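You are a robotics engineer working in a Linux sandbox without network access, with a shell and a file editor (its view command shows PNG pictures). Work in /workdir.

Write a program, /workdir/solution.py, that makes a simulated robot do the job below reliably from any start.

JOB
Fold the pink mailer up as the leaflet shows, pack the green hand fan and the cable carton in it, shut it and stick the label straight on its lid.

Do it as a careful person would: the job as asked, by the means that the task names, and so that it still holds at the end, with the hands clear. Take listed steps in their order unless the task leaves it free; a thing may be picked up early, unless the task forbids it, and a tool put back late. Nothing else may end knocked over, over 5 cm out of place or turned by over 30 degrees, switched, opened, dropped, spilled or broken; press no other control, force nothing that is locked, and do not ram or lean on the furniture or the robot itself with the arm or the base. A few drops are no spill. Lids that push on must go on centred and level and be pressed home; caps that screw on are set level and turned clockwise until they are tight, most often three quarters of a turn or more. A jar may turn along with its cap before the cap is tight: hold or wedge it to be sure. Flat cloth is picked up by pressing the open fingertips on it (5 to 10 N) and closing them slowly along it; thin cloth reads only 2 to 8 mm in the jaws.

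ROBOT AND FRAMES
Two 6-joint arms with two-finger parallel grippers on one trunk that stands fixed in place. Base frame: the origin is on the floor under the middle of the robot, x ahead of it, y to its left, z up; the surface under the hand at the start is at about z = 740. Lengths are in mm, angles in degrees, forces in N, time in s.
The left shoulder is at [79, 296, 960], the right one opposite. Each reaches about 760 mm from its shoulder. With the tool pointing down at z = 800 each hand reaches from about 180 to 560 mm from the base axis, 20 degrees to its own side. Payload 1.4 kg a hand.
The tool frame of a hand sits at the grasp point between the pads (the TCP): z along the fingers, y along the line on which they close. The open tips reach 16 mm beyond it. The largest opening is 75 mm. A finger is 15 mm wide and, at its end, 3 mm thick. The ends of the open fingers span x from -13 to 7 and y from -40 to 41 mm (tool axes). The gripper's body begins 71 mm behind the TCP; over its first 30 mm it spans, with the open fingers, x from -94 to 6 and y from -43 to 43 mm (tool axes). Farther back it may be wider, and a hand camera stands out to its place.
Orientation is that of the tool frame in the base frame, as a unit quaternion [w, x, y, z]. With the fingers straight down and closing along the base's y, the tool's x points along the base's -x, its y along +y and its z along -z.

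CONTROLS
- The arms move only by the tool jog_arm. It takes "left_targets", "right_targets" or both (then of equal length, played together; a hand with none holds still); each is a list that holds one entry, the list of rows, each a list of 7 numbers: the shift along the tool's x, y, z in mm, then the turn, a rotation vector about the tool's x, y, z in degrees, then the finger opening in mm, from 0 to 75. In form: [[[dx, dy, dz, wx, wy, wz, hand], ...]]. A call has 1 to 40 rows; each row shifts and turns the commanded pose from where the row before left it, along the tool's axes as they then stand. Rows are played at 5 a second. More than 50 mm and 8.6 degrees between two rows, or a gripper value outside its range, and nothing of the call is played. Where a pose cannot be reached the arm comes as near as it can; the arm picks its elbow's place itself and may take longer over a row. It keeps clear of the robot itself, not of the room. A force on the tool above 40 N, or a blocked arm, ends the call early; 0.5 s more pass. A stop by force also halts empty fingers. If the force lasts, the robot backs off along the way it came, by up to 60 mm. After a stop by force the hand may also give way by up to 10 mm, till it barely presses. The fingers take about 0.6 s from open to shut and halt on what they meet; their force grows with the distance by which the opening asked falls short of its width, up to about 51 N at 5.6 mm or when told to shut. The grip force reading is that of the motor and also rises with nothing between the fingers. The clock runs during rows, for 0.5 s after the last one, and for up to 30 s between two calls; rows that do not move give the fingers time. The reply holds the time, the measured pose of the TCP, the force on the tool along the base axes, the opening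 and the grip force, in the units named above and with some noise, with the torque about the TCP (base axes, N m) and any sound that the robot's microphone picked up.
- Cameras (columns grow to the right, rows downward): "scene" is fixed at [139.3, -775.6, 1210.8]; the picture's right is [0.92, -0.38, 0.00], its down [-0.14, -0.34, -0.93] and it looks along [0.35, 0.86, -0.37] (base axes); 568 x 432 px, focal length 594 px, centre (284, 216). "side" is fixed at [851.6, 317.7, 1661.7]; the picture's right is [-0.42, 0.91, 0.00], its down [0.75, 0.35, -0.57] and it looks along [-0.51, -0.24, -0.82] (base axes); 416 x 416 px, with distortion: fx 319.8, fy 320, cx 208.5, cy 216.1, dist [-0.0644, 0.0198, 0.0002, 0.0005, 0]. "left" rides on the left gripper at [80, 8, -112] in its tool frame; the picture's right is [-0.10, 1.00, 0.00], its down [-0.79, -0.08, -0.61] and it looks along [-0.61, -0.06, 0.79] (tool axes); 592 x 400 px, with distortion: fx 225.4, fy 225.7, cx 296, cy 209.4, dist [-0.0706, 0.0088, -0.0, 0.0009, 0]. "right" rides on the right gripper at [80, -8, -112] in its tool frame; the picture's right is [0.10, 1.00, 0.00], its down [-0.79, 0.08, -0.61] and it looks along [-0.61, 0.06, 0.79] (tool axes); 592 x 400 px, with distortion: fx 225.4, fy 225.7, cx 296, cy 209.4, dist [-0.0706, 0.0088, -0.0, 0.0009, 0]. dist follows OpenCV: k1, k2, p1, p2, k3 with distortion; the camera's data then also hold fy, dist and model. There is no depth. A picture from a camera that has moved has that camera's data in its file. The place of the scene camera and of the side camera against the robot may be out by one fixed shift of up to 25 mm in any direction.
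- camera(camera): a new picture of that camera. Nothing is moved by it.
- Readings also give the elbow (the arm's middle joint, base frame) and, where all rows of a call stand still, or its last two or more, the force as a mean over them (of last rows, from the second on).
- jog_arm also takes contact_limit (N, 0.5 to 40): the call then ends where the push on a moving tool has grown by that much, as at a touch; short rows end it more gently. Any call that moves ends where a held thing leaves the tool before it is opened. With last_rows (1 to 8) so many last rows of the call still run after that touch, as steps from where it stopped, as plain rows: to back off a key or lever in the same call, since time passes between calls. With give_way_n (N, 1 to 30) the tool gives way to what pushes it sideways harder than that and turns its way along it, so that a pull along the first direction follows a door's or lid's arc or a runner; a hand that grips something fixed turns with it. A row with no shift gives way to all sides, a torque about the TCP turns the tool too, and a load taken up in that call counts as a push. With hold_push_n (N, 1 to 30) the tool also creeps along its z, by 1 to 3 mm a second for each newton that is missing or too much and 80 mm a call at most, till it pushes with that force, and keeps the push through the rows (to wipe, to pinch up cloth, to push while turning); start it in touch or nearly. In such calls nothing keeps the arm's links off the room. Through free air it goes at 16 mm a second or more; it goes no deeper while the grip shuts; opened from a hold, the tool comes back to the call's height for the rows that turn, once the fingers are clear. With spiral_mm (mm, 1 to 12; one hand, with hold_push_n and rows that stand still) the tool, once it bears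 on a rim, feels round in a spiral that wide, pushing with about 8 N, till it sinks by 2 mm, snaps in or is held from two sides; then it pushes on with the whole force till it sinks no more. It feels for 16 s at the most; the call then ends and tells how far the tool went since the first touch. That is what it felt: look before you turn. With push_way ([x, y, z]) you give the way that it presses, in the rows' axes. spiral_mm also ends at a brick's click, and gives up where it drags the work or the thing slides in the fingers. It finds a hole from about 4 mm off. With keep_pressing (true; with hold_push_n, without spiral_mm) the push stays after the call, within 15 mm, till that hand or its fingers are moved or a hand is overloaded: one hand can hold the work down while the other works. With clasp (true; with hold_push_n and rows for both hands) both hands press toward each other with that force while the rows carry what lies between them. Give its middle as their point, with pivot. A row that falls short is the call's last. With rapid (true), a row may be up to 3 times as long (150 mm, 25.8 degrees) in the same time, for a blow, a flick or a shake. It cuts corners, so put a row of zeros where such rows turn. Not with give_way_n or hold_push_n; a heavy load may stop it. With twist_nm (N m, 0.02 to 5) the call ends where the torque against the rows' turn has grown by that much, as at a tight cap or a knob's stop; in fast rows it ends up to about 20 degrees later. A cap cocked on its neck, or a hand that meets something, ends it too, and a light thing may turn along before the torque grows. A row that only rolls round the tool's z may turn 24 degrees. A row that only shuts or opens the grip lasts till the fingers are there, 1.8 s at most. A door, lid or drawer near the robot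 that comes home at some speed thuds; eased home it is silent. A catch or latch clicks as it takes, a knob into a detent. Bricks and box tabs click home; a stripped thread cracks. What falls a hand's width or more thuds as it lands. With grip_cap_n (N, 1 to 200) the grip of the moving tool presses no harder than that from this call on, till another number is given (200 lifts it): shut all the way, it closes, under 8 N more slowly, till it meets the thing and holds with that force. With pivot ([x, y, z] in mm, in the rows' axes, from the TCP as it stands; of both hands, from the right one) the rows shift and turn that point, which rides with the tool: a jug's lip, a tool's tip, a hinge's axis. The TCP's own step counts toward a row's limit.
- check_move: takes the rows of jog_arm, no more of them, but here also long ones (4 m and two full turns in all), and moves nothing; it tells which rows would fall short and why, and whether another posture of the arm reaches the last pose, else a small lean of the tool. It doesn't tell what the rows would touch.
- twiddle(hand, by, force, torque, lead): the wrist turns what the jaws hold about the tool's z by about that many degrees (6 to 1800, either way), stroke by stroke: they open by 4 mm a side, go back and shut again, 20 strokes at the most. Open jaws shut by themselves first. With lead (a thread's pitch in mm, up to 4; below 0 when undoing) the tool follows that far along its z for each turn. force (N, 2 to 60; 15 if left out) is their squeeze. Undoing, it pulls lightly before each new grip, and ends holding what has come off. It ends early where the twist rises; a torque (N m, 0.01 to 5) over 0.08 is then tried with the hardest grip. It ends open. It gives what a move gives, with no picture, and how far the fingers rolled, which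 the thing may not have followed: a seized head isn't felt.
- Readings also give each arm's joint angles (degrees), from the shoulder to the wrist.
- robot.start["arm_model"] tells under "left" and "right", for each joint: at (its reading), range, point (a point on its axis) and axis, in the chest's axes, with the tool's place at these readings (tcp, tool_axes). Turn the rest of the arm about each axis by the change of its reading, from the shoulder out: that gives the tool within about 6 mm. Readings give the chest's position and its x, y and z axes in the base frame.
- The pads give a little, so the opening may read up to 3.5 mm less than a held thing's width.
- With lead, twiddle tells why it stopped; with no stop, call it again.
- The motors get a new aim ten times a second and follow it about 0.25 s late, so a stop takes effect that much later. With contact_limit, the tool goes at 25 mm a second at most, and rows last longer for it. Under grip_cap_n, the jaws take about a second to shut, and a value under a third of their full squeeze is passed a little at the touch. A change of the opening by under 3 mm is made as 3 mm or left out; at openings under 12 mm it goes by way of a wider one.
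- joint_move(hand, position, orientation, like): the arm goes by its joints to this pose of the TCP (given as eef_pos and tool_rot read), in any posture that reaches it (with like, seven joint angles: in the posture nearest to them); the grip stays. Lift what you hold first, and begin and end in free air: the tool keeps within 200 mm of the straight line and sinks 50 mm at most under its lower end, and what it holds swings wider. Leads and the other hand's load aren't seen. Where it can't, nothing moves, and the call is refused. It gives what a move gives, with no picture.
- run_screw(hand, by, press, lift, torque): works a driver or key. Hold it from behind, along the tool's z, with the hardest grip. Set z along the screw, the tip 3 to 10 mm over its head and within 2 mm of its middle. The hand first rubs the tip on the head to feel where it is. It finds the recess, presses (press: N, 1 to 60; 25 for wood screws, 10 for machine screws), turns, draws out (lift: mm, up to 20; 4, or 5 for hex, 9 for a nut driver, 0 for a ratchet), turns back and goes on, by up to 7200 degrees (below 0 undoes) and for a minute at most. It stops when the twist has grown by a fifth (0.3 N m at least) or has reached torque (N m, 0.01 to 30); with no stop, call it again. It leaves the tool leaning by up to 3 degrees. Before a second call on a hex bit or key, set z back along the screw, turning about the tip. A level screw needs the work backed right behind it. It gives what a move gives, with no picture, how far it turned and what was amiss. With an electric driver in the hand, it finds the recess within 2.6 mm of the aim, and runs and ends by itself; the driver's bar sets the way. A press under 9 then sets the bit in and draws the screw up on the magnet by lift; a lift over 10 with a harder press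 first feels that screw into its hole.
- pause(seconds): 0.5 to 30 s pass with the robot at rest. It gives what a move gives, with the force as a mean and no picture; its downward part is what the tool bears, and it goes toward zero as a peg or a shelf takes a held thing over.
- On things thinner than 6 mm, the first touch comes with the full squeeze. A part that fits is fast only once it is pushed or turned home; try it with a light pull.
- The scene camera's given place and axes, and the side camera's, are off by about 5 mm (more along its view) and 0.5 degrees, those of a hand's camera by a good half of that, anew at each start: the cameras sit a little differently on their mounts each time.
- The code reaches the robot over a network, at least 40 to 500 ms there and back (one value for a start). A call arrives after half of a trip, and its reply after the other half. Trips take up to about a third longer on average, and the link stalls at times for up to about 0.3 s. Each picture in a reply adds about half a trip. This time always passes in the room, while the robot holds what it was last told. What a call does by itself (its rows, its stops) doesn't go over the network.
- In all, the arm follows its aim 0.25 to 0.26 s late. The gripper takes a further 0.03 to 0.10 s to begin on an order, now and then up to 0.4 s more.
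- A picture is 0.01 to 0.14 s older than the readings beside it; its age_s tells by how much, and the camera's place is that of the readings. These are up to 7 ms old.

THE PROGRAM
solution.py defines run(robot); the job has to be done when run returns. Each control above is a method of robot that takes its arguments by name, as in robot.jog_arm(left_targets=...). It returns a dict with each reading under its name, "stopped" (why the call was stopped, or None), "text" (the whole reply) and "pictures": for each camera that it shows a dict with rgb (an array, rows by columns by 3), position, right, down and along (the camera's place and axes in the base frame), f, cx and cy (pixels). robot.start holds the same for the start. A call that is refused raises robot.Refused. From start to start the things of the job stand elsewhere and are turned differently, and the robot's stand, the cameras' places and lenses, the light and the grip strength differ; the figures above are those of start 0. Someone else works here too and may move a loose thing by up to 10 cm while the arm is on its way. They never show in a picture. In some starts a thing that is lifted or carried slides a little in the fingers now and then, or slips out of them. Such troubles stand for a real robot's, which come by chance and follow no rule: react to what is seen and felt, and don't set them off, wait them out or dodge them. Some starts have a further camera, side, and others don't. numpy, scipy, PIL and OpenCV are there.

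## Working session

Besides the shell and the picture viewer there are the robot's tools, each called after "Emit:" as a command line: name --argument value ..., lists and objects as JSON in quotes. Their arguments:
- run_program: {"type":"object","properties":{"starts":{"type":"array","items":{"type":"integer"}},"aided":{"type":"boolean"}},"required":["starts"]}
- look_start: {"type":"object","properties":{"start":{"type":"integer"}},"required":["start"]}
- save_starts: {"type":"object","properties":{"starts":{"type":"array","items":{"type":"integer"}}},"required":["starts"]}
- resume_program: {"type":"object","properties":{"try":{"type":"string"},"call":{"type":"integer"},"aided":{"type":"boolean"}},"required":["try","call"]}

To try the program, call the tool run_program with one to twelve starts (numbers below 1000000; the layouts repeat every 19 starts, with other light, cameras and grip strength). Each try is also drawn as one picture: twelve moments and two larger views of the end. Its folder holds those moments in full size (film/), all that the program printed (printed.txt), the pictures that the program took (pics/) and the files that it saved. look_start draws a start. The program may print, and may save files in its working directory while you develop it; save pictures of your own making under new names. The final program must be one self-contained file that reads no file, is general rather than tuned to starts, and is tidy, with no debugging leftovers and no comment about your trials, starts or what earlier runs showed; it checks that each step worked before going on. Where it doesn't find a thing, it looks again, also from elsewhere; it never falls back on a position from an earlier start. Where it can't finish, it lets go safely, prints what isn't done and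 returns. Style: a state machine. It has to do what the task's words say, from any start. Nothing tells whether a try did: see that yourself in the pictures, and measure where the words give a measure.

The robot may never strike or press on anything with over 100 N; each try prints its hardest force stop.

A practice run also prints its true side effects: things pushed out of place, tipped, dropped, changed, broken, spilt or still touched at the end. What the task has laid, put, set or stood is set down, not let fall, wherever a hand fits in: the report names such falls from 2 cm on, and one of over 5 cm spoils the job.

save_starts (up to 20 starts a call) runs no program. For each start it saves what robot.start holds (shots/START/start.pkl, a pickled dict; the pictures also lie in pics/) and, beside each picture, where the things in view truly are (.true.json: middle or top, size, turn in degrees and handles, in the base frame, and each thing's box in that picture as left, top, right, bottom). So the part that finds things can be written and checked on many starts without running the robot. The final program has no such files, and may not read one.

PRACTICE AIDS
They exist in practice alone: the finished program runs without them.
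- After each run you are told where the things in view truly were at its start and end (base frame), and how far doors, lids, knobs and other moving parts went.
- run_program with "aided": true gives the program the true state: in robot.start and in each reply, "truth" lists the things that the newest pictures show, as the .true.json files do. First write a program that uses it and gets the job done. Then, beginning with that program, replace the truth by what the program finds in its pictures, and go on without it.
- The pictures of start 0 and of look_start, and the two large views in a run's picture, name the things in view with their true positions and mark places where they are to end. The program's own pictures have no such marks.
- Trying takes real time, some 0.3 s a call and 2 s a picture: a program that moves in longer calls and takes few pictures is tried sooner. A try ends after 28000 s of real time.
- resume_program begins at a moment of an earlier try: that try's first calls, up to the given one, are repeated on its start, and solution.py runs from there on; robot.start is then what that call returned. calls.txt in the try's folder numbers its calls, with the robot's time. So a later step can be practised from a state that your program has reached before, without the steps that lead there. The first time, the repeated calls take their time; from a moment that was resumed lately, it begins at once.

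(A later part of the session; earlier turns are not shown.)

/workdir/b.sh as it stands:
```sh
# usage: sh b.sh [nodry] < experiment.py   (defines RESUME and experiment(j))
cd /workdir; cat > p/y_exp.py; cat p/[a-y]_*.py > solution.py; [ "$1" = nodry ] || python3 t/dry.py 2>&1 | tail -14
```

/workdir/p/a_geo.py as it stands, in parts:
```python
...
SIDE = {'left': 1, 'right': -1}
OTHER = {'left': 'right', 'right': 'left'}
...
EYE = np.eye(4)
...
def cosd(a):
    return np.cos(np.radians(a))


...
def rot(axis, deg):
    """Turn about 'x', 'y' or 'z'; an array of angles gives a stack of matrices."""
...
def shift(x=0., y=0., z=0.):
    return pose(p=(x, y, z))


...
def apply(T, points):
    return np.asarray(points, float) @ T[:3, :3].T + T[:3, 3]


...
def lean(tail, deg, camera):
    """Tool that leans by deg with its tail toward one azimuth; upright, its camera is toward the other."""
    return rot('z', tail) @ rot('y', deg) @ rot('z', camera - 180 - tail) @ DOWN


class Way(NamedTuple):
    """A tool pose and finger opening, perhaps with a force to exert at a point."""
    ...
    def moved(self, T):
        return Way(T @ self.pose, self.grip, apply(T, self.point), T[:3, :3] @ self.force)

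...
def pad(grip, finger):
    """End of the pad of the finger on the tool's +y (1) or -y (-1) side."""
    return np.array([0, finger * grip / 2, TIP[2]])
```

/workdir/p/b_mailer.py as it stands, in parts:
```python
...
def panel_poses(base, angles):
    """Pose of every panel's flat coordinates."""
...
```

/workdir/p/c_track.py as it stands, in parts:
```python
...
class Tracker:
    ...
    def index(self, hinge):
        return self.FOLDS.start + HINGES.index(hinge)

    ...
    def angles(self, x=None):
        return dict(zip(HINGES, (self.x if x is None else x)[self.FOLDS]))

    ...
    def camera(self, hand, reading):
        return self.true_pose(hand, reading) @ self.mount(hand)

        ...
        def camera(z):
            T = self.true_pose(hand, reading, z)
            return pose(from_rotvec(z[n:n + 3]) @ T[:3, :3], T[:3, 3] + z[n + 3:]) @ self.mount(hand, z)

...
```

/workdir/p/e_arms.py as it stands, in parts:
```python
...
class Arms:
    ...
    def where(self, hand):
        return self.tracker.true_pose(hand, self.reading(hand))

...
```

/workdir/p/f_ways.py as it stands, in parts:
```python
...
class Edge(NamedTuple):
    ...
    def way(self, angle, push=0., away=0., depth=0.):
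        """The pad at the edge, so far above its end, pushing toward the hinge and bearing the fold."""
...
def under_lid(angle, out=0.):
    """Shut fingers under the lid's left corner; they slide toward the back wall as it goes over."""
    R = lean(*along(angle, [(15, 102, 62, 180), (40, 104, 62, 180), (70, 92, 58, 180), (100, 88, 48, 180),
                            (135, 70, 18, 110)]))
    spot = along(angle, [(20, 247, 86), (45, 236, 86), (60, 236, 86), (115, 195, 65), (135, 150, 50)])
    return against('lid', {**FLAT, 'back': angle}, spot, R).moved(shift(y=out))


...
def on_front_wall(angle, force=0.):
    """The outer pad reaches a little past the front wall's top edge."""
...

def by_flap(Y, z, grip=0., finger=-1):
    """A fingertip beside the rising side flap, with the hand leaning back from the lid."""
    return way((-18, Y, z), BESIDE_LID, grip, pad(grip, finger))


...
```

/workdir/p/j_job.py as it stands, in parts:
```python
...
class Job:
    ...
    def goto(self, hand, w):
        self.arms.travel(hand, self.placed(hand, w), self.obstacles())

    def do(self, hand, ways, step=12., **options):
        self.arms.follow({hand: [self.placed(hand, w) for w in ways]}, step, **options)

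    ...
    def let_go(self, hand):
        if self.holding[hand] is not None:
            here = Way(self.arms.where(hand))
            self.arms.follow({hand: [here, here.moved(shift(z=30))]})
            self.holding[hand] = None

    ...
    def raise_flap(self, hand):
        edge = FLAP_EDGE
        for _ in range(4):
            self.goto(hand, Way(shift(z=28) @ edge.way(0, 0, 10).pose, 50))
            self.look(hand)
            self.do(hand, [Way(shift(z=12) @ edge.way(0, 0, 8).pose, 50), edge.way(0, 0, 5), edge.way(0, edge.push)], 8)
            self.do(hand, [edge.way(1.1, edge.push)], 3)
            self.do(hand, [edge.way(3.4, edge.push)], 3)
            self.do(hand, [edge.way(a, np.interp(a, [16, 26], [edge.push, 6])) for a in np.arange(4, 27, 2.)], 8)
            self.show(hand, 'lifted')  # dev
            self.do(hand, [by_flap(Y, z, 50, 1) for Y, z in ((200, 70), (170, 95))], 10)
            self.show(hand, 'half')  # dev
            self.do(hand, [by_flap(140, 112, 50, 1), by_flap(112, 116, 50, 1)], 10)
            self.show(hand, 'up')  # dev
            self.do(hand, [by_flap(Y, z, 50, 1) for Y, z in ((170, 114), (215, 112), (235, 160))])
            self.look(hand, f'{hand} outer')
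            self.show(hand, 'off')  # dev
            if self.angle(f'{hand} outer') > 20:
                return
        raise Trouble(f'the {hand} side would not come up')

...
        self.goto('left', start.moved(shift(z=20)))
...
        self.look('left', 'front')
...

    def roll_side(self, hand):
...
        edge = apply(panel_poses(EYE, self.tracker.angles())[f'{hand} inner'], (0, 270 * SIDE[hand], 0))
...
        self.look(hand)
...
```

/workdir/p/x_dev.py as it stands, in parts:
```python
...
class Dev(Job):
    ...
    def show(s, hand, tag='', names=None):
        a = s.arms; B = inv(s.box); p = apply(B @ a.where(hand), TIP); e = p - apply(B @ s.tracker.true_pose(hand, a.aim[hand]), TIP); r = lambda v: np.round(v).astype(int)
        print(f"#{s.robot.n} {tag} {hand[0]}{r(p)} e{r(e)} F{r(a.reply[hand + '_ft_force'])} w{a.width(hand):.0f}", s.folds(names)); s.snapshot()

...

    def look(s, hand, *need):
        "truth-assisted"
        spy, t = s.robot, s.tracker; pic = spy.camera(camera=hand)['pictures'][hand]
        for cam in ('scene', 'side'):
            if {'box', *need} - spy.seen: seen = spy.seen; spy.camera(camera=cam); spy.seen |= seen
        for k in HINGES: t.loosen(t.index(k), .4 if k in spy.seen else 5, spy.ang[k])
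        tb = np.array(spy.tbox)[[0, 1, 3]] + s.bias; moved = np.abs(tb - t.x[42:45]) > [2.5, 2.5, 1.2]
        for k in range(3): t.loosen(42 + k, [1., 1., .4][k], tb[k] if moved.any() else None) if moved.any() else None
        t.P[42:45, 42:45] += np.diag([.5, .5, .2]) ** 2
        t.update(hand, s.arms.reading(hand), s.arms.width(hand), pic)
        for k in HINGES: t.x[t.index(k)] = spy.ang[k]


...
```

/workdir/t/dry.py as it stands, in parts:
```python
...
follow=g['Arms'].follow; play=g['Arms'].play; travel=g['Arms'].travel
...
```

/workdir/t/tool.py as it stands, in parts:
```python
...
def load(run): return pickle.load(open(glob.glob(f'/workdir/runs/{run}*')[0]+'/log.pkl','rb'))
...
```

Emit:
resume_program --try "runs/052_start2" --call 150 --aided true

```text
start 2: the program ran to its end; ended at 409 s after 34 calls; force stops 0; side effects: mb right side is still touched; mb left side is still touched; mb left inner is still touched; picture: runs/055_start2/film.png
truly, at the start (base frame, mm): pink mailer middle [318.0, -10.0, 741.0], turned -92.0 degrees; green hand fan middle [248.0, 391.0, 761.0], turned -166.0 degrees; pink mailer inside top [322.0, -10.0, 743.0], turned -92.0 degrees; cable carton middle [532.0, 304.0, 749.0], turned -173.0 degrees; label middle [503.0, -377.0, 815.0], turned -97.0 degrees; pink mailer left inner wall middle [325.0, 222.0, 741.0], turned to 0.0 degrees (shut 90.0, open 0.0); pink mailer left wall top middle [324.0, 182.0, 741.0], turned to 0.0 degrees (shut 90.0, open 0.0); pink mailer left outer wall middle [322.0, 141.0, 741.0], turned to 0.0 degrees (shut 90.0, open 0.0); pink mailer left back ear middle [420.0, 125.0, 741.0], turned to 0.0 degrees (shut 90.0, open 0.0); pink mailer right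 front ear middle [216.0, -144.0, 741.0], turned to -0.0 degrees (shut 90.0, open 0.0); pink mailer right outer wall middle [313.0, -160.0, 741.0], turned to -0.0 degrees (shut 90.0, open 0.0); pink mailer left front ear middle [224.0, 131.0, 741.0], turned to -0.0 degrees (shut 90.0, open 0.0); pink mailer front wall middle [219.0, -7.0, 741.0], turned to 0.0 degrees (shut 90.0, open 0.0); pink mailer right wall top middle [312.0, -201.0, 741.0], turned to 0.0 degrees (shut 90.0, open 0.0); pink mailer right back ear middle [412.0, -150.0, 741.0], turned to 0.0 degrees (shut 90.0, open 0.0); pink mailer right inner wall middle [311.0, -242.0, 741.0], turned to 0.0 degrees (shut 90.0, open 0.0)
truly, at the end (base frame, mm): pink mailer middle [375.0, 15.0, 741.0], turned -91.0 degrees; green hand fan middle [248.0, 391.0, 761.0], turned -166.0 degrees; pink mailer inside top [379.0, 15.0, 743.0], turned -91.0 degrees; cable carton middle [532.0, 304.0, 749.0], turned -173.0 degrees; label middle [503.0, -377.0, 815.0], turned -97.0 degrees; pink mailer right wall top middle [371.0, -177.0, 741.0], turned to 1.4 degrees (shut 90.0, open 0.0); pink mailer left wall top middle [377.0, 127.0, 820.0], turned to 30.7 degrees (shut 90.0, open 0.0); pink mailer left inner wall middle [377.0, 104.0, 793.0], turned to 113.2 degrees (shut 90.0, open 0.0); pink mailer left outer wall middle [377.0, 129.0, 779.0], turned to 89.6 degrees (shut 90.0, open 0.0); pink mailer right outer wall middle [372.0, -136.0, 741.0], turned to -0.1 degrees (shut 90.0, open 0.0); pink mailer left front ear middle [337.0, 126.0, 782.0], turned to 89.5 degrees (shut 90.0, open 0.0); pink mailer right inner wall middle [370.0, -217.0, 742.0], turned to 0.1 degrees (shut 90.0, open 0.0); pink mailer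 left back ear middle [421.0, 124.0, 784.0], turned to 89.4 degrees (shut 90.0, open 0.0); pink mailer right front ear middle [301.0, -121.0, 777.0], turned to -7.2 degrees (shut 90.0, open 0.0); pink mailer right back ear middle [450.0, -123.0, 774.0], turned to -16.2 degrees (shut 90.0, open 0.0); pink mailer left lid wing middle [456.0, 135.0, 877.0], turned to 45.2 degrees (shut 90.0, open 0.0)
truly, parts that move: pink mailer left inner wall turns from 90 (shut) to 0 (open) degrees: 0 at the start, 0 to 113.2 on the way, 113.2 at the end; pink mailer left wall top turns from 90 (shut) to 0 (open) degrees: 0 at the start, 0 to 61.4 on the way, 30.7 at the end; pink mailer left outer wall turns from 90 (shut) to 0 (open) degrees: 0 at the start, 0 to 92.4 on the way, 89.6 at the end; pink mailer left back ear turns from 90 (shut) to 0 (open) degrees: 0 at the start, 0 to 104.2 on the way, 89.4 at the end; pink mailer right front ear turns from 90 (shut) to 0 (open) degrees: -0 at the start, -7.3 to -0 on the way, -7.2 at the end; pink mailer right outer wall turns from 90 (shut) to 0 (open) degrees: -0 at the start, -0.9 to 0.1 on the way, -0.1 at the end; pink mailer left front ear turns from 90 (shut) to 0 (open) degrees: -0 at the start, -0 to 105.4 on the way, 89.5 at the end; pink mailer front wall turns from 90 (shut) to 0 (open) degrees: 0 at the start, 0 to 85.7 on the way, 81.1 at the end
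#156 lifted l[-13 219  71] e[ 6 16 -3] F[-2  3  0] w50 front=86? back=89? Lfe=81 Lbe=82 Lwin=22 Lout=6 Ltop=22 Linn=16 Rfe=-7 Rbe=-16 box[374, 16, 741, -1, 0]
#157 half l[-20 140 117] e[ 1  0 -2] F[ 0  1 -2] w49 front=86? back=89? Lfe=81 Lbe=82 Lwin=22 Ltop=6 Linn=16? Rfe=-7 Rbe=-16 box[374, 16, 741, -1, 0]
#158 up l[-19  70 123] e[ 2 -1  1] F[-1  2  0] w49 front=86 back=89? Lfe=81 Lbe=82 Lwin=22 Ltop=6? Linn=16? Rfe=-7 Rbe=-16 box[374, 16, 741, -1, 0]
#162 off l[-19 209 161] e[ 0 -1 -4] F[ 0  0 -1] w49 front=86? back=89? Lfe=81 Lbe=82 Lwin=22 Ltop=6 Rfe=-7 Rbe=-16 box[374, 16, 741, -1, 0]
#168 lifted l[-12 210  72] e[ 6  7 -2] F[0 2 0] w50 front=86? back=89? Lfe=81 Lbe=82 Lwin=22 Lout=12 Ltop=25 Linn=13 Rfe=-7 Rbe=-16 box[375, 15, 742, -1, 0]
#169 half l[-16 146 118] e[5 6 0] F[-1  2 -1] w50 front=86? back=89? Lfe=82 Lbe=83 Lwin=22 Lout=45 Ltop=27 Linn=14 Rfe=-7 Rbe=-16 box[375, 15, 741, -1, 0]
#170 up l[-14  85 122] e[ 7 15  0] F[-1  3  2] w50 front=86? back=89? Lfe=89 Lbe=87 Lwin=91 Lout=85 Ltop=14 Linn=4 Rfe=-7 Rbe=-16 box[375, 15, 742, -1, 0]
#172 off l[-22 209 162] e[ 0 -1 -3] F[ 0  0 -2] w49 front=86? back=89? Lfe=82 Lbe=87? Lwin=45 Lout=39 Ltop=12 Linn=4 Rfe=-7 Rbe=-16 box[375, 15, 741, -1, 0]
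#176 pushed l[-16 103 121] e[2 3 1] F[-2  2 -2] w0 front=86? back=89? Lfe=89 Lbe=89 Lwin=45 Lout=88 Ltop=16 Linn=6 Rfe=-7 Rbe=-16 box[374, 15, 742, -1, 0]
#178 flap 180 l[-9 99 82] e[5 3 4] F[-1  2  3] w75 front=86? back=89? Lfe=105 Lbe=104 Lwin=45 Lout=92 Ltop=61 Linn=19 Rfe=-7 Rbe=-16 box[374, 15, 741, -1, 0]
#180 flap 215 l[-7 85 64] e[11 -6  9] F[-1  2  4] w51 front=81 back=89? Lfe=105 Lbe=101 Lwin=45? Lout=92 Ltop=45 Linn=68 Rfe=-7 Rbe=-16 box[374, 15, 741, -1, 0]
#182 flap 250 l[-4 96 55] e[14 -5 22] F[-8  3 20] w31 front=81? back=89? Lfe=96 Lbe=94 Lwin=45 Lout=91 Ltop=31 Linn=106 Rfe=-7 Rbe=-16 box[375, 15, 741, -1, 0]
#184 flap 270 l[ -3 101  55] e[15 -9 26] F[-8  4 22] w25 front=81? back=89? Lfe=90 Lbe=89 Lwin=45 Lout=90 Ltop=31 Linn=113 Rfe=-7 Rbe=-16 box[375, 15, 741, -1, 0]
== end @184 t=408 front=81? back=89? Lfe=90 Lbe=89 Lwin=45 Lout=90 Ltop=31 Linn=113 Rfe=-7 Rbe=-16 box[375, 15, 741, -1, 0]
```

```bash
cd /workdir
python3 - <<'E'
s=open('p/f_ways.py').read()
a=s.index("def flap_angles"); b=s.index("def by_flap")
s=s[:a]+s[b:]+'''

def astride(inner, z, outer, tilt):
    """Fingers either side of the left wall: Y and height of the inner pad's end, Y of the outer one's."""
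    grip = float(np.clip((outer - inner) / cosd(tilt), 0, 75))
    return way((-20, inner, z), rot('y', -31) @ lean(90, tilt, 180), grip, pad(grip, -1))
'''
open('p/f_ways.py','w').write(s)
s=open('p/j_job.py').read()
s=s.replace("((205, 92), (165, 114))","((200, 70), (170, 95))").replace("[by_flap(95, 118, 50, 1)]","[by_flap(140, 112, 50, 1), by_flap(112, 116, 50, 1)]")
s=s[:s.index("    def roll_side")]+'''    def right_front_wall(self):
        start = on_front_wall(66).moved(shift(x=-6))
        self.goto('left', start.moved(shift(z=20)))
        self.do('left', [start, on_front_wall(80, 1), on_front_wall(92, 1), on_front_wall(80), start, start.moved(shift(z=30))], 5)
        self.look('left', 'front')
        self.show('left', 'righted')  # dev

    def roll_side(self, hand):
        other = OTHER[hand]
        edge = apply(panel_poses(EYE, self.tracker.angles())[f'{hand} inner'], (0, 270 * SIDE[hand], 0))
        self.goto(hand, by_flap(abs(edge[1]) + 22, edge[2] - 20))
        self.look(hand)
        self.do(hand, [by_flap(150, 112), by_flap(100, 118), by_flap(76, 114)], 12)
        self.peek(hand, 'pushed')  # dev
        self.do(hand, [astride(76, 114, Y, 16) for Y in (95, 115, 135, 150)] + [astride(68, 98, 140, 20), astride(72, 84, 125, 20)], 8)
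        self.peek(hand, 'level')  # dev
        self.let_go(other)
        self.goto(other, under_lid(66, 105))
        self.do(other, [under_lid(a) for a in (66, 80, 89)], 8)
        self.peek(hand, 'righted')  # dev
        for row in ((76, 78, 117, 20), (80, 72, 116, 16), (86, 62, 115, 8), (90, 52, 115, 0), (98, 45, 115, 0), (105, 42, 112, 0)):
            self.do(hand, [astride(*row)], 5)
            self.peek(hand, str(row))  # dev
'''
open('p/j_job.py','w').write(s)
s=open('p/x_dev.py').read()
s=s.replace("    def look(s, hand, *need):","""    def peek(s, hand, tag='', names=None):
        spy = s.robot; seen = set()
        for cam in (hand, 'side', 'scene'): spy.camera(camera=cam); seen |= spy.seen
        spy.seen = seen; H = hand[0].upper(); s.show(hand, tag, names or f'front back {H}fe {H}be {H}win {H}out {H}top {H}inn')

    def look(s, hand, *need):""")
open('p/x_dev.py','w').write(s)
E
sh b.sh <<'E'
RESUME=('052',137)
def experiment(j):
    j.raise_flap('left')
    j.roll_side('left')
E
```

```text
dry done, t=56
'let_go' table -8 r f-1
```

Emit:
resume_program --try "runs/052_start2" --call 137 --aided true

```text
start 2: the program ran to its end; ended at 412 s after 74 calls; force stops 0; side effects: mb left side is still touched; mb left inner is still touched; mb lid is still touched; picture: runs/056_start2/film.png
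truly, at the start (base frame, mm): pink mailer middle [318.0, -10.0, 741.0], turned -92.0 degrees; green hand fan middle [248.0, 391.0, 761.0], turned -166.0 degrees; pink mailer inside top [322.0, -10.0, 743.0], turned -92.0 degrees; cable carton middle [532.0, 304.0, 749.0], turned -173.0 degrees; label middle [503.0, -377.0, 815.0], turned -97.0 degrees; pink mailer left inner wall middle [325.0, 222.0, 741.0], turned to 0.0 degrees (shut 90.0, open 0.0); pink mailer left wall top middle [324.0, 182.0, 741.0], turned to 0.0 degrees (shut 90.0, open 0.0); pink mailer left outer wall middle [322.0, 141.0, 741.0], turned to 0.0 degrees (shut 90.0, open 0.0); pink mailer left back ear middle [420.0, 125.0, 741.0], turned to 0.0 degrees (shut 90.0, open 0.0); pink mailer right front ear middle [216.0, -144.0, 741.0], turned to -0.0 degrees (shut 90.0, open 0.0); pink mailer right outer wall middle [313.0, -160.0, 741.0], turned to -0.0 degrees (shut 90.0, open 0.0); pink mailer left front ear middle [224.0, 131.0, 741.0], turned to -0.0 degrees (shut 90.0, open 0.0); pink mailer front wall middle [219.0, -7.0, 741.0], turned to 0.0 degrees (shut 90.0, open 0.0); pink mailer right wall top middle [312.0, -201.0, 741.0], turned to 0.0 degrees (shut 90.0, open 0.0); pink mailer right back ear middle [412.0, -150.0, 741.0], turned to 0.0 degrees (shut 90.0, open 0.0); pink mailer right inner wall middle [311.0, -242.0, 741.0], turned to 0.0 degrees (shut 90.0, open 0.0)
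truly, at the end (base frame, mm): pink mailer middle [375.0, 6.0, 741.0], turned -91.0 degrees; green hand fan middle [248.0, 391.0, 761.0], turned -166.0 degrees; pink mailer inside top [379.0, 6.0, 743.0], turned -91.0 degrees; cable carton middle [532.0, 304.0, 749.0], turned -173.0 degrees; label middle [503.0, -377.0, 815.0], turned -97.0 degrees; pink mailer left wall top middle [377.0, 116.0, 817.0], turned to 90.0 degrees (shut 90.0, open 0.0); pink mailer left inner wall middle [377.0, 103.0, 781.0], turned to 74.6 degrees (shut 90.0, open 0.0); pink mailer left outer wall middle [378.0, 119.0, 779.0], turned to 89.7 degrees (shut 90.0, open 0.0); pink mailer left front ear middle [340.0, 117.0, 780.0], turned to 89.5 degrees (shut 90.0, open 0.0); pink mailer right lid wing middle [435.0, -126.0, 876.0], turned to 0.1 degrees (shut 90.0, open 0.0); pink mailer left back ear middle [412.0, 115.0, 778.0], turned to 89.6 degrees (shut 90.0, open 0.0); pink mailer lid middle [438.0, 4.0, 876.0], turned to 1.0 degrees (shut 90.0, open 0.0); pink mailer left lid wing middle [432.0, 133.0, 876.0], turned to 20.5 degrees (shut 90.0, open 0.0); pink mailer tuck flap middle [439.0, 4.0, 970.0], turned to -0.0 degrees (shut 90.0, open 0.0); pink mailer front wall middle [310.0, 7.0, 779.0], turned to 84.8 degrees (shut 90.0, open 0.0); pink mailer right back ear middle [442.0, -132.0, 777.0], turned to -16.4 degrees (shut 90.0, open 0.0)
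truly, parts that move: pink mailer left inner wall turns from 90 (shut) to 0 (open) degrees: 0 at the start, -0.8 to 74.6 on the way, 74.6 at the end; pink mailer left wall top turns from 90 (shut) to 0 (open) degrees: 0 at the start, 0 to 91.4 on the way, 90 at the end; pink mailer left outer wall turns from 90 (shut) to 0 (open) degrees: 0 at the start, 0 to 90.3 on the way, 89.7 at the end; pink mailer left back ear turns from 90 (shut) to 0 (open) degrees: 0 at the start, 0 to 90 on the way, 89.6 at the end; pink mailer right front ear turns from 90 (shut) to 0 (open) degrees: -0 at the start, -7.3 to -0 on the way, -7.2 at the end; pink mailer right outer wall turns from 90 (shut) to 0 (open) degrees: -0 at the start, -0.1 to 1.5 on the way, -0 at the end; pink mailer left front ear turns from 90 (shut) to 0 (open) degrees: -0 at the start, -0 to 93.2 on the way, 89.5 at the end; pink mailer front wall turns from 90 (shut) to 0 (open) degrees: 0 at the start, 0 to 92.2 on the way, 84.8 at the end
147  96] e[ 2  2 -3] F[ 1  1 -2] w50 front=86? back=76? Lfe=81 Lbe=82 Lwin=22 Ltop=24 Linn=3 Rfe=-7 Rbe=-16 box[375, 15, 741, -1, 0]
#157 up l[-18  88 120] e[ 2  0 -1] F[0 1 2] w50 front=86 back=76? Lfe=81 Lbe=82 Lwin=22 Ltop=24? Linn=3? Rfe=-7 Rbe=-16 box[375, 15, 741, -1, 0]
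#161 off l[-18 209 162] e[ 2 -1 -3] F[-1  0 -2] w50 front=86? back=76? Lfe=81 Lbe=82 Lwin=22 Ltop=24 Linn=3 Rfe=-7 Rbe=-16 box[375, 15, 741, -1, 0]
#167 lifted l[-20 204  71] e[-1  2 -3] F[ 4  0 -1] w50 front=86? back=76? Lfe=81 Lbe=82 Lwin=22 Lout=8 Ltop=36 Linn=8 Rfe=-7 Rbe=-16 box[375, 15, 745, -1, 2]
#168 half l[-18 154  95] e[ 3  8 -4] F[ 1  2 -1] w50 front=86? back=76? Lfe=81 Lbe=82 Lwin=22 Lout=18 Ltop=60 Linn=15 Rfe=-7 Rbe=-16 box[375, 15, 745, -1, 2]
#169 up l[-18  91 121] e[2 4 0] F[-2  2  0] w50 front=86? back=76? Lfe=84 Lbe=82 Lwin=22 Lout=60 Ltop=54 Linn=13 Rfe=-7 Rbe=-16 box[375, 15, 741, -1, 0]
#171 off l[-19 210 162] e[ 0 -1 -2] F[ 0  0 -2] w50 front=86? back=76? Lfe=82 Lbe=82? Lwin=22 Lout=26 Ltop=30 Linn=6 Rfe=-7 Rbe=-16 box[375, 15, 741, -1, 0]
#177 pushed l[-15  80 115] e[3 4 1] F[-2  2  0] w0 front=86? back=76? Lfe=88 Lbe=88 Lwin=22 Lout=83 Ltop=49 Linn=11 box[375, 15, 741, -1, 0]
#181 level l[-6 94 83] e[ 9 -5  7] F[0 1 3] w56 front=86? back=76? Lfe=89 Lbe=89 Lwin=22 Lout=87 Ltop=66 Linn=16 box[375, 15, 741, -1, 0]
#187 righted l[-7 94 83] e[ 8 -5  7] F[0 0 2] w56 front=82 back=77? Lfe=89 Lbe=89 Lwin=21 Lout=87 Ltop=67 Linn=16 box[375, 15, 741, -1, 0]
#191 (76, 78, 117, 20) l[-7 92 81] e[ 9 -4  9] F[-1  2  3] w44 front=82 back=77? Lfe=91 Lbe=90 Lwin=21 Lout=90 Ltop=69 Linn=14 box[375, 14, 741, -1, 0]
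#195 (80, 72, 116, 16) l[-7 93 77] e[10 -5  9] F[-1  2  2] w37 front=82 back=77? Lfe=92 Lbe=90 Lwin=20 Lout=90 Ltop=75 Linn=15 box[374, 13, 741, -1, 0]
#199 (86, 62, 115, 8) l[-7 94 73] e[12 -7 13] F[-2  2  6] w29 front=83 back=77? Lfe=93 Lbe=90 Lwin=20 Lout=90 Ltop=84 Linn=20 box[374, 10, 741, -1, 0]
#203 (90, 52, 115, 0) l[-5 95 68] e[15 -8 16] F[-2  2  5] w25 front=84 back=88 Lfe=93 Lbe=90 Lwin=20 Lout=90 Ltop=89 Linn=36 box[374, 10, 741, -1, 0]
#207 (98, 45, 115, 0) l[-3 97 64] e[17 -9 19] F[-2  1  8] w17 front=85 back=88 Lfe=92 Lbe=90 Lwin=20 Lout=90 Ltop=91 Linn=59 box[374, 7, 741, -1, 0]
#211 (105, 42, 112, 0) l[-2 98 62] e[ 18 -10  20] F[-4  2 12] w13 front=85 back=88? Lfe=90 Lbe=90 Lwin=20 Lout=90 Ltop=90 Linn=74 box[375, 6, 741, -1, 0]
== end @211 t=411 front=85 back=88? Lfe=90 Lbe=90 Lwin=20 Lout=90 Ltop=90 Linn=74 Rfe=-7? Rbe=-16 box[375, 6, 741, -1, 0]
```

```bash
cd /workdir; head -5 runs/056_start2/printed.txt
sh b.sh nodry <<'E'
RESUME=('056',211)
def experiment(j):
    h='left'
    for cap in (15,25,40,200):
        here=j.arms.where(h)
        j.arms.follow({h:[Way(here,0)]*6},grip_cap_n=cap); j.peek(h,f'cap {cap} {j.arms.reply["left_grasp_force"]}')
    here=j.arms.where(h)
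    j.arms.follow({h:[Way(here,g) for g in (14,18,24,30,40)]+[Way(here,40)]*2}); j.peek(h,'open')
E
```

```text
#143 lifted l[-16 206  71] e[ 2  3 -3] F[-2  0  0] w50 front=86? back=76? Lfe=81 Lbe=82 Lwin=22 Rfe=-7 Rbe=-16 box[375, 15, 741, -1, 0]
#144 half l[-19 146  98] e[ 2  1 -1] F[ 0  1 -1] w50 front=86? back=76? Lfe=81 Lbe=82 Lwin=22 Rfe=-7 Rbe=-16 box[375, 15, 741, -1, 0]
#145 up l[-18  87 121] e[3 0 0] F[-1  2  0] w50 front=86 back=76? Lfe=81 Lbe=82 Lwin=22 Rfe=-7 Rbe=-16 box[375, 15, 741, -1, 0]
#149 off l[-18 210 164] e[ 1  0 -1] F[ 0  0 -1] w50 front=86? back=76? Lfe=81 Lbe=82 Lwin=22 Rfe=-7 Rbe=-16 box[375, 15, 741, -1, 0]
#155 lifted l[-13 218  73] e[ 6 15 -1] F[0 4 0] w51 front=86? back=76? Lfe=81 Lbe=82 Lwin=22 Lout=8 Ltop=20 Linn=16 Rfe=-7 Rbe=-16 box[375, 15, 741, -1, 0]
```

Emit:
resume_program --try "runs/056_start2" --call 211 --aided true

```text
start 2: the program ran to its end; ended at 429 s after 20 calls; force stops 0; side effects: mb lid is still touched; picture: runs/057_start2/film.png
truly, at the start (base frame, mm): pink mailer middle [318.0, -10.0, 741.0], turned -92.0 degrees; green hand fan middle [248.0, 391.0, 761.0], turned -166.0 degrees; pink mailer inside top [322.0, -10.0, 743.0], turned -92.0 degrees; cable carton middle [532.0, 304.0, 749.0], turned -173.0 degrees; label middle [503.0, -377.0, 815.0], turned -97.0 degrees; pink mailer left inner wall middle [325.0, 222.0, 741.0], turned to 0.0 degrees (shut 90.0, open 0.0); pink mailer left wall top middle [324.0, 182.0, 741.0], turned to 0.0 degrees (shut 90.0, open 0.0); pink mailer left outer wall middle [322.0, 141.0, 741.0], turned to 0.0 degrees (shut 90.0, open 0.0); pink mailer left back ear middle [420.0, 125.0, 741.0], turned to 0.0 degrees (shut 90.0, open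 0.0); pink mailer right front ear middle [216.0, -144.0, 741.0], turned to -0.0 degrees (shut 90.0, open 0.0); pink mailer right outer wall middle [313.0, -160.0, 741.0], turned to -0.0 degrees (shut 90.0, open 0.0); pink mailer left front ear middle [224.0, 131.0, 741.0], turned to -0.0 degrees (shut 90.0, open 0.0); pink mailer front wall middle [219.0, -7.0, 741.0], turned to 0.0 degrees (shut 90.0, open 0.0); pink mailer right wall top middle [312.0, -201.0, 741.0], turned to 0.0 degrees (shut 90.0, open 0.0); pink mailer right back ear middle [412.0, -150.0, 741.0], turned to 0.0 degrees (shut 90.0, open 0.0); pink mailer right inner wall middle [311.0, -242.0, 741.0], turned to 0.0 degrees (shut 90.0, open 0.0)
truly, at the end (base frame, mm): pink mailer middle [379.0, 1.0, 741.0], turned -92.0 degrees; green hand fan middle [248.0, 391.0, 761.0], turned -166.0 degrees; pink mailer inside top [383.0, 1.0, 743.0], turned -92.0 degrees; cable carton middle [532.0, 304.0, 749.0], turned -173.0 degrees; label middle [503.0, -377.0, 815.0], turned -97.0 degrees; pink mailer left wall top middle [383.0, 112.0, 817.0], turned to 77.0 degrees (shut 90.0, open 0.0); pink mailer left inner wall middle [382.0, 102.0, 782.0], turned to 93.9 degrees (shut 90.0, open 0.0); pink mailer left outer wall middle [383.0, 115.0, 779.0], turned to 89.3 degrees (shut 90.0, open 0.0); pink mailer left front ear middle [346.0, 112.0, 780.0], turned to 89.5 degrees (shut 90.0, open 0.0); pink mailer right lid wing middle [435.0, -131.0, 876.0], turned to 0.1 degrees (shut 90.0, open 0.0); pink mailer left back ear middle [416.0, 110.0, 778.0], turned to 89.5 degrees (shut 90.0, open 0.0); pink mailer lid middle [439.0, -1.0, 876.0], turned to 1.3 degrees (shut 90.0, open 0.0); pink mailer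 left lid wing middle [433.0, 128.0, 876.0], turned to 20.5 degrees (shut 90.0, open 0.0); pink mailer tuck flap middle [436.0, -1.0, 970.0], turned to -0.0 degrees (shut 90.0, open 0.0); pink mailer front wall middle [315.0, 3.0, 779.0], turned to 84.8 degrees (shut 90.0, open 0.0); pink mailer back wall middle [441.0, -1.0, 779.0], turned to 90.3 degrees (shut 90.0, open 0.0)
truly, parts that move: pink mailer left inner wall turns from 90 (shut) to 0 (open) degrees: 0 at the start, -0.8 to 93.9 on the way, 93.9 at the end; pink mailer left wall top turns from 90 (shut) to 0 (open) degrees: 0 at the start, 0 to 90.2 on the way, 77 at the end; pink mailer left outer wall turns from 90 (shut) to 0 (open) degrees: 0 at the start, 0 to 90.3 on the way, 89.3 at the end; pink mailer left back ear turns from 90 (shut) to 0 (open) degrees: 0 at the start, 0 to 90 on the way, 89.5 at the end; pink mailer right front ear turns from 90 (shut) to 0 (open) degrees: -0 at the start, -7.3 to -0 on the way, -7.2 at the end; pink mailer right outer wall turns from 90 (shut) to 0 (open) degrees: -0 at the start, -0.1 to 1.5 on the way, -0 at the end; pink mailer left front ear turns from 90 (shut) to 0 (open) degrees: -0 at the start, -0 to 93.2 on the way, 89.5 at the end; pink mailer front wall turns from 90 (shut) to 0 (open) degrees: 0 at the start, 0 to 85.7 on the way, 84.8 at the end
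#215 cap 15 16.2 l[ 0 99 64] e[2 1 2] F[-1  2  1] w13 front=85 back=88? Lfe=89 Lbe=90 Lwin=20 Lout=89 Ltop=90 Linn=75 box[375, 5, 742, -2, 0]
#219 cap 25 22.8 l[ 1 99 65] e[ 1 -1  1] F[-1  2  0] w12 front=85 back=88? Lfe=89 Lbe=90 Lwin=20 Lout=89 Ltop=86 Linn=81 box[376, 4, 742, -2, 0]
#223 cap 40 51.7 l[ 3 96 67] e[ 2 -3  2] F[0 2 1] w11 front=85 back=90 Lfe=90 Lbe=90 Lwin=20 Lout=89 Ltop=78 Linn=92 box[379, 2, 742, -2, 0]
#227 cap 200 52.0 l[ 4 95 67] e[ 1 -1  0] F[-2  2  0] w11 front=85 back=90 Lfe=90 Lbe=90 Lwin=20 Lout=89 Ltop=77 Linn=94 box[379, 1, 743, -2, 1]
#231 open l[ 6 95 68] e[3 0 1] F[1 0 1] w40 front=85 back=90 Lfe=90 Lbe=90 Lwin=20 Lout=89 Ltop=77 Linn=94 box[379, 1, 741, -2, 0]
== end @231 t=428 front=85 back=90 Lfe=90 Lbe=90 Lwin=20 Lout=89 Ltop=77 Linn=94 Rfe=-7? Rbe=-16? box[379, 1, 741, -2, 0]
```

```bash
cd /workdir; sh b.sh nodry <<'E'
RESUME=('057',231)
def experiment(j):
    h='left'; j.look(h)
    j.do(h,[astride(86,60,130,0),astride(86,30,130,0)],8); j.peek(h,'deep')
    for cap in (10,20,40):
        j.do(h,[astride(110,30,110,0)]*7,grip_cap_n=cap); j.peek(h,f'cap {cap} {j.arms.reply["left_grasp_force"]}')
    here=j.arms.where(h)
    j.arms.follow({h:[Way(here,g) for g in (14,18,24,30,40)]+[Way(here,40)]*2}); j.peek(h,'open')
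E
```

```text
(no output)
```

Emit:
resume_program --try "runs/057_start2" --call 231 --aided true

```text
start 2: the program ran to its end; ended at 448 s after 21 calls; force stops 0; side effects: mb lid is still touched; picture: runs/058_start2/film.png
truly, at the start (base frame, mm): pink mailer middle [318.0, -10.0, 741.0], turned -92.0 degrees; green hand fan middle [248.0, 391.0, 761.0], turned -166.0 degrees; pink mailer inside top [322.0, -10.0, 743.0], turned -92.0 degrees; cable carton middle [532.0, 304.0, 749.0], turned -173.0 degrees; label middle [503.0, -377.0, 815.0], turned -97.0 degrees; pink mailer left inner wall middle [325.0, 222.0, 741.0], turned to 0.0 degrees (shut 90.0, open 0.0); pink mailer left wall top middle [324.0, 182.0, 741.0], turned to 0.0 degrees (shut 90.0, open 0.0); pink mailer left outer wall middle [322.0, 141.0, 741.0], turned to 0.0 degrees (shut 90.0, open 0.0); pink mailer left back ear middle [420.0, 125.0, 741.0], turned to 0.0 degrees (shut 90.0, open 0.0); pink mailer right front ear middle [216.0, -144.0, 741.0], turned to -0.0 degrees (shut 90.0, open 0.0); pink mailer right outer wall middle [313.0, -160.0, 741.0], turned to -0.0 degrees (shut 90.0, open 0.0); pink mailer left front ear middle [224.0, 131.0, 741.0], turned to -0.0 degrees (shut 90.0, open 0.0); pink mailer front wall middle [219.0, -7.0, 741.0], turned to 0.0 degrees (shut 90.0, open 0.0); pink mailer right wall top middle [312.0, -201.0, 741.0], turned to 0.0 degrees (shut 90.0, open 0.0); pink mailer right back ear middle [412.0, -150.0, 741.0], turned to 0.0 degrees (shut 90.0, open 0.0); pink mailer right inner wall middle [311.0, -242.0, 741.0], turned to 0.0 degrees (shut 90.0, open 0.0)
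truly, at the end (base frame, mm): pink mailer middle [378.0, 2.0, 741.0], turned -92.0 degrees; green hand fan middle [248.0, 391.0, 761.0], turned -166.0 degrees; pink mailer inside top [382.0, 1.0, 743.0], turned -92.0 degrees; cable carton middle [532.0, 304.0, 749.0], turned -173.0 degrees; label middle [503.0, -377.0, 815.0], turned -97.0 degrees; pink mailer left front ear middle [345.0, 113.0, 780.0], turned to 89.6 degrees (shut 90.0, open 0.0); pink mailer left inner wall middle [382.0, 108.0, 781.0], turned to 103.6 degrees (shut 90.0, open 0.0); pink mailer left outer wall middle [383.0, 115.0, 779.0], turned to 89.8 degrees (shut 90.0, open 0.0); pink mailer left wall top middle [382.0, 112.0, 817.0], turned to 75.7 degrees (shut 90.0, open 0.0); pink mailer left back ear middle [417.0, 110.0, 778.0], turned to 89.6 degrees (shut 90.0, open 0.0); pink mailer right lid wing middle [434.0, -131.0, 876.0], turned to 0.1 degrees (shut 90.0, open 0.0); pink mailer lid middle [439.0, -1.0, 876.0], turned to 2.2 degrees (shut 90.0, open 0.0); pink mailer tuck flap middle [438.0, -1.0, 970.0], turned to -0.0 degrees (shut 90.0, open 0.0); pink mailer left lid wing middle [435.0, 128.0, 876.0], turned to 20.5 degrees (shut 90.0, open 0.0); pink mailer front wall middle [313.0, 4.0, 779.0], turned to 84.8 degrees (shut 90.0, open 0.0); pink mailer back wall middle [440.0, -1.0, 779.0], turned to 88.9 degrees (shut 90.0, open 0.0)
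truly, parts that move: pink mailer left inner wall turns from 90 (shut) to 0 (open) degrees: 0 at the start, 0 to 105.2 on the way, 103.6 at the end; pink mailer left wall top turns from 90 (shut) to 0 (open) degrees: 0 at the start, 0 to 90.2 on the way, 75.7 at the end; pink mailer left outer wall turns from 90 (shut) to 0 (open) degrees: 0 at the start, 0 to 89.8 on the way, 89.8 at the end; pink mailer left back ear turns from 90 (shut) to 0 (open) degrees: 0 at the start, 0 to 89.6 on the way, 89.6 at the end; pink mailer right front ear turns from 90 (shut) to 0 (open) degrees: -0 at the start, -0 to -0 on the way, -0 at the end; pink mailer right outer wall turns from 90 (shut) to 0 (open) degrees: -0 at the start, -0 to -0 on the way, -0 at the end; pink mailer left front ear turns from 90 (shut) to 0 (open) degrees: -0 at the start, -0 to 89.6 on the way, 89.6 at the end; pink mailer front wall turns from 90 (shut) to 0 (open) degrees: 0 at the start, 0 to 84.8 on the way, 84.8 at the end
#236 deep l[-17 108  34] e[3 0 4] F[0 0 0] w44 front=85 back=90 Lfe=89 Lbe=90 Lwin=20 Lout=88 Ltop=74 Linn=83 box[379, 5, 741, -2, 0]
#240 cap 10 0.1 l[-15 107  33] e[ 5 -3  3] F[2 0 0] w20 front=85 back=90 Lfe=90 Lbe=90 Lwin=20 Lout=90 Ltop=77 Linn=93 box[379, 4, 741, -2, 0]
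#244 cap 20 27.4 l[-16 108  33] e[ 4 -2  3] F[-1  0  0] w9 front=85 back=90? Lfe=90 Lbe=90 Lwin=20 Lout=90 Ltop=75 Linn=105 box[379, 1, 742, -2, 0]
#248 cap 40 36.5 l[-16 108  33] e[ 4 -2  3] F[0 1 0] w9 front=85 back=90? Lfe=90 Lbe=90 Lwin=20 Lout=90 Ltop=75 Linn=105 box[379, 1, 742, -2, 0]
#252 open l[-15 108  33] e[1 0 1] F[0 0 0] w40 front=85 back=89 Lfe=90 Lbe=90 Lwin=20 Lout=90 Ltop=76 Linn=104 box[378, 2, 741, -2, 0]
== end @252 t=446 front=85 back=89 Lfe=90 Lbe=90 Lwin=20 Lout=90 Ltop=76 Linn=104 Rfe=-7? Rbe=-16? box[378, 2, 741, -2, 0]
```

```bash
cd /workdir/t; python3 - <<'E'
from tool import *
for run in ('056','057','058'):
    for l in load(run):
        r=l['r']; ks=[k for k in r if 'sound' in k or 'mic' in k or 'heard' in k]
        if ks and any(r[k] for k in ks): print(run,l['n'],{k:r[k] for k in ks})
L=load('058'); print([l for l in L if l['call']=='jog_arm'][2]['r']['text']); print(list(L[-4]['r']))
for t in L[-3]['r']['truth']:
    if 'left inner' in t['name'] or 'wall top' in t['name'] or t['name']=='pink mailer' or 'inside' in t['name']: print(t)
E
python3 lg.py 058 "250,251,252" pic 3 1
```

```text
time_s: 439.2
left_eef_pos: [355.8, 99.9, 794.7]
left_tool_rot: [0.276, -0.002, 0.959, -0.056]
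left_ft_force: [-1.3, 0.5, 0.5]
left_mean force: [-0.14, 0.01, 1.32]
left_wrist_torque: [0.06, 0.02, -0.02]
left_width: 8.8
left_grasp_force: 27.4
left_joint angles: [36.5, 17.8, 0.0, 134.6, -2.7, 103.3, 33.1]
left_elbow: [141.0, 240.0, 1211.1]
right_eef_pos: [440.3, -70.3, 904.6]
right_tool_rot: [0.049, -0.032, 0.894, 0.444]
right_ft_force: [1.9, 0.4, -0.3]
right_mean force: [0.85, 0.1, -0.29]
right_wrist_torque: [0.01, 0.02, 0.0]
right_width: 0.0
right_grasp_force: 39.6
right_joint angles: [13.3, 33.8, 0.0, 93.5, 30.9, 40.3, 19.4]
right_elbow: [223.0, -262.1, 1178.9]
left joints allow a turn about the tool's z of: [160.0, -80.0]
chest position: [0.1, 0.2, 960.0]
chest axes: [[1.0, 0.0, 0.0], [0.0, 1.0, 0.0], [0.0, 0.0, 1.0]]
['stopped', 'text', 'time_s', 'left_eef_pos', 'left_tool_rot', 'left_ft_force', 'left_mean force', 'left_wrist_torque', 'left_width', 'left_grasp_force', 'left_joint angles', 'left_elbow', 'right_eef_pos', 'right_tool_rot', 'right_ft_force', 'right_mean force', 'right_wrist_torque', 'right_width', 'right_grasp_force', 'right_joint angles', 'right_elbow', "left joints allow a turn about the tool's z of", 'chest position', 'chest axes', 'truth', 'pictures']
{'name': 'pink mailer', 'centre': [378.0, 2.0, 741.0], 'size': [226.0, 123.0, 3.0], 'yaw': -92.0, 'tilt': 0, 'foot_top_z': [740.0, 743.0]}
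{'name': 'pink mailer inside', 'top': [382.0, 1.0, 743.0], 'size': [182.0, 96.0], 'yaw': -92.0}
{'name': 'pink mailer left inner wall', 'centre': [382.0, 108.0, 781.0], 'handles': [[382.0, 107.0, 752.0]], 'moves': 'turns', 'axis': [1.0, -0.04, 0.0], 'pivot': [382.0, 109.0, 818.0], 'now': 103.8, 'shut_open': [90.0, 0.0]}
{'name': 'pink mailer left wall top', 'centre': [382.0, 112.0, 817.0], 'moves': 'turns', 'axis': [1.0, -0.04, 0.0], 'pivot': [383.0, 115.0, 817.0], 'now': 75.5, 'shut_open': [90.0, 0.0]}
```

View /workdir/tmp/a.png

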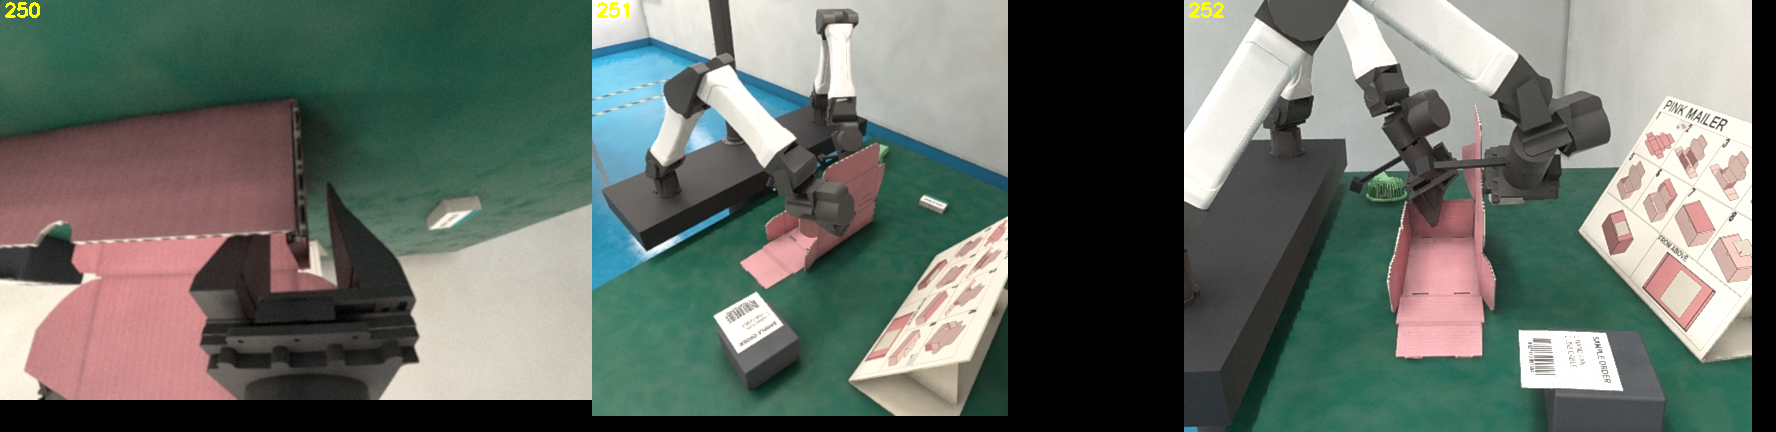

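```bash
cd /workdir; cat >> p/f_ways.py <<'E'


HOLD_TOP = way((-8, 109, 79), lean(170, 8, 90), force=(0, 0, -20))
E
sh b.sh <<'E'
RESUME=('058',252)
def experiment(j):
    h='left'
    j.do(h,[astride(90,95,130,0)]); j.do('right',[under_lid(80),under_lid(80,105)])
    j.goto(h,Way(shift(z=25)@HOLD_TOP.pose)); j.look(h); j.peek(h,'above')
    for f in (3,7,12,20):
        j.do(h,[Way(HOLD_TOP.pose),HOLD_TOP._replace(force=np.array([0,0,-f]))][f>3:],8); j.peek(h,f'press {f}')
    j.do(h,[Way(HOLD_TOP.pose),Way(shift(z=25)@HOLD_TOP.pose)]); j.peek(h,'off')
E
```

```text
dry done, t=24
```

Emit:
resume_program --try "runs/058_start2" --call 252 --aided true

```text
start 2: the program ran to its end; ended at 475 s after 27 calls; force stops 0; side effects: none; picture: runs/059_start2/film.png
truly, at the start (base frame, mm): pink mailer middle [318.0, -10.0, 741.0], turned -92.0 degrees; green hand fan middle [248.0, 391.0, 761.0], turned -166.0 degrees; pink mailer inside top [322.0, -10.0, 743.0], turned -92.0 degrees; cable carton middle [532.0, 304.0, 749.0], turned -173.0 degrees; label middle [503.0, -377.0, 815.0], turned -97.0 degrees; pink mailer left inner wall middle [325.0, 222.0, 741.0], turned to 0.0 degrees (shut 90.0, open 0.0); pink mailer left wall top middle [324.0, 182.0, 741.0], turned to 0.0 degrees (shut 90.0, open 0.0); pink mailer left outer wall middle [322.0, 141.0, 741.0], turned to 0.0 degrees (shut 90.0, open 0.0); pink mailer left back ear middle [420.0, 125.0, 741.0], turned to 0.0 degrees (shut 90.0, open 0.0); pink mailer right front ear middle [216.0, -144.0, 741.0], turned to -0.0 degrees (shut 90.0, open 0.0); pink mailer right outer wall middle [313.0, -160.0, 741.0], turned to -0.0 degrees (shut 90.0, open 0.0); pink mailer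 left front ear middle [224.0, 131.0, 741.0], turned to -0.0 degrees (shut 90.0, open 0.0); pink mailer front wall middle [219.0, -7.0, 741.0], turned to 0.0 degrees (shut 90.0, open 0.0); pink mailer right wall top middle [312.0, -201.0, 741.0], turned to 0.0 degrees (shut 90.0, open 0.0); pink mailer right back ear middle [412.0, -150.0, 741.0], turned to 0.0 degrees (shut 90.0, open 0.0); pink mailer right inner wall middle [311.0, -242.0, 741.0], turned to 0.0 degrees (shut 90.0, open 0.0)
truly, at the end (base frame, mm): pink mailer middle [378.0, 2.0, 741.0], turned -93.0 degrees; green hand fan middle [248.0, 391.0, 761.0], turned -166.0 degrees; pink mailer inside top [382.0, 2.0, 743.0], turned -93.0 degrees; cable carton middle [532.0, 304.0, 749.0], turned -173.0 degrees; label middle [503.0, -377.0, 815.0], turned -97.0 degrees; pink mailer left wall top middle [382.0, 112.0, 817.0], turned to 88.0 degrees (shut 90.0, open 0.0); pink mailer left lid wing middle [436.0, 128.0, 876.0], turned to 20.5 degrees (shut 90.0, open 0.0); pink mailer left inner wall middle [382.0, 108.0, 780.0], turned to 91.5 degrees (shut 90.0, open 0.0); pink mailer left outer wall middle [383.0, 115.0, 779.0], turned to 89.6 degrees (shut 90.0, open 0.0); pink mailer left front ear middle [347.0, 113.0, 779.0], turned to 89.5 degrees (shut 90.0, open 0.0); pink mailer right lid wing middle [434.0, -131.0, 876.0], turned to 0.1 degrees (shut 90.0, open 0.0); pink mailer left back ear middle [417.0, 110.0, 778.0], turned to 89.5 degrees (shut 90.0, open 0.0); pink mailer lid middle [440.0, -1.0, 876.0], turned to 1.4 degrees (shut 90.0, open 0.0); pink mailer right back ear middle [441.0, -138.0, 778.0], turned to -16.3 degrees (shut 90.0, open 0.0); pink mailer front wall middle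 [315.0, 4.0, 779.0], turned to 87.8 degrees (shut 90.0, open 0.0); pink mailer back wall middle [440.0, -1.0, 779.0], turned to 89.0 degrees (shut 90.0, open 0.0)
truly, parts that move: pink mailer left inner wall turns from 90 (shut) to 0 (open) degrees: 0 at the start, 0 to 105.2 on the way, 91.5 at the end; pink mailer left wall top turns from 90 (shut) to 0 (open) degrees: 0 at the start, 0 to 88 on the way, 88 at the end; pink mailer left outer wall turns from 90 (shut) to 0 (open) degrees: 0 at the start, 0 to 89.8 on the way, 89.6 at the end; pink mailer left back ear turns from 90 (shut) to 0 (open) degrees: 0 at the start, 0 to 89.6 on the way, 89.5 at the end; pink mailer right front ear turns from 90 (shut) to 0 (open) degrees: -0 at the start, -0 to -0 on the way, -0 at the end; pink mailer right outer wall turns from 90 (shut) to 0 (open) degrees: -0 at the start, -0 to -0 on the way, -0 at the end; pink mailer left front ear turns from 90 (shut) to 0 (open) degrees: -0 at the start, -0 to 89.6 on the way, 89.5 at the end; pink mailer front wall turns from 90 (shut) to 0 (open) degrees: 0 at the start, 0 to 87.8 on the way, 87.8 at the end
#259 above l[ -6 109 103] e[ 1 -1 -1] F[-2  1  0] w0 front=85 back=89 Lfe=90 Lbe=90 Lwin=20 Lout=90 Ltop=76 Linn=103 box[378, 2, 741, -3, 0]
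  NOTE 260 ['heard: click, click']
#263 press 3 l[ -7 109  79] e[ 7 -3  6] F[-1  0  2] w0 front=88 back=89 Lfe=90 Lbe=90 Lwin=20 Lout=90 Ltop=82 Linn=98 box[378, 2, 741, -3, 0]
#267 press 7 l[ -8 109  78] e[16 -7 14] F[ 0 -2  9] w0 front=88 back=89 Lfe=90 Lbe=90 Lwin=20 Lout=90 Ltop=82 Linn=98 box[378, 2, 741, -3, 0]
#271 press 12 l[ -9 109  77] e[ 26 -12  23] F[-2  1 10] w0 front=88 back=89 Lfe=90 Lbe=90 Lwin=20 Lout=90 Ltop=82 Linn=98 box[378, 2, 741, -3, 0]
#275 press 20 l[-10 107  75] e[ 43 -22  36] F[ 2 -1 17] w0 front=88 back=89 Lfe=90 Lbe=90 Lwin=20 Lout=90 Ltop=88 Linn=92 box[378, 2, 742, -3, 0]
#279 off l[ -8 108 100] e[ 0 -1 -4] F[-2  2 -1] w0 front=88 back=89 Lfe=90 Lbe=90 Lwin=20 Lout=90 Ltop=88 Linn=92 box[378, 2, 741, -3, 0]
== end @279 t=473 front=88 back=89 Lfe=90 Lbe=90 Lwin=20 Lout=90 Ltop=88 Linn=92 Rfe=-7? Rbe=-16 box[378, 2, 741, -3, 0]
```

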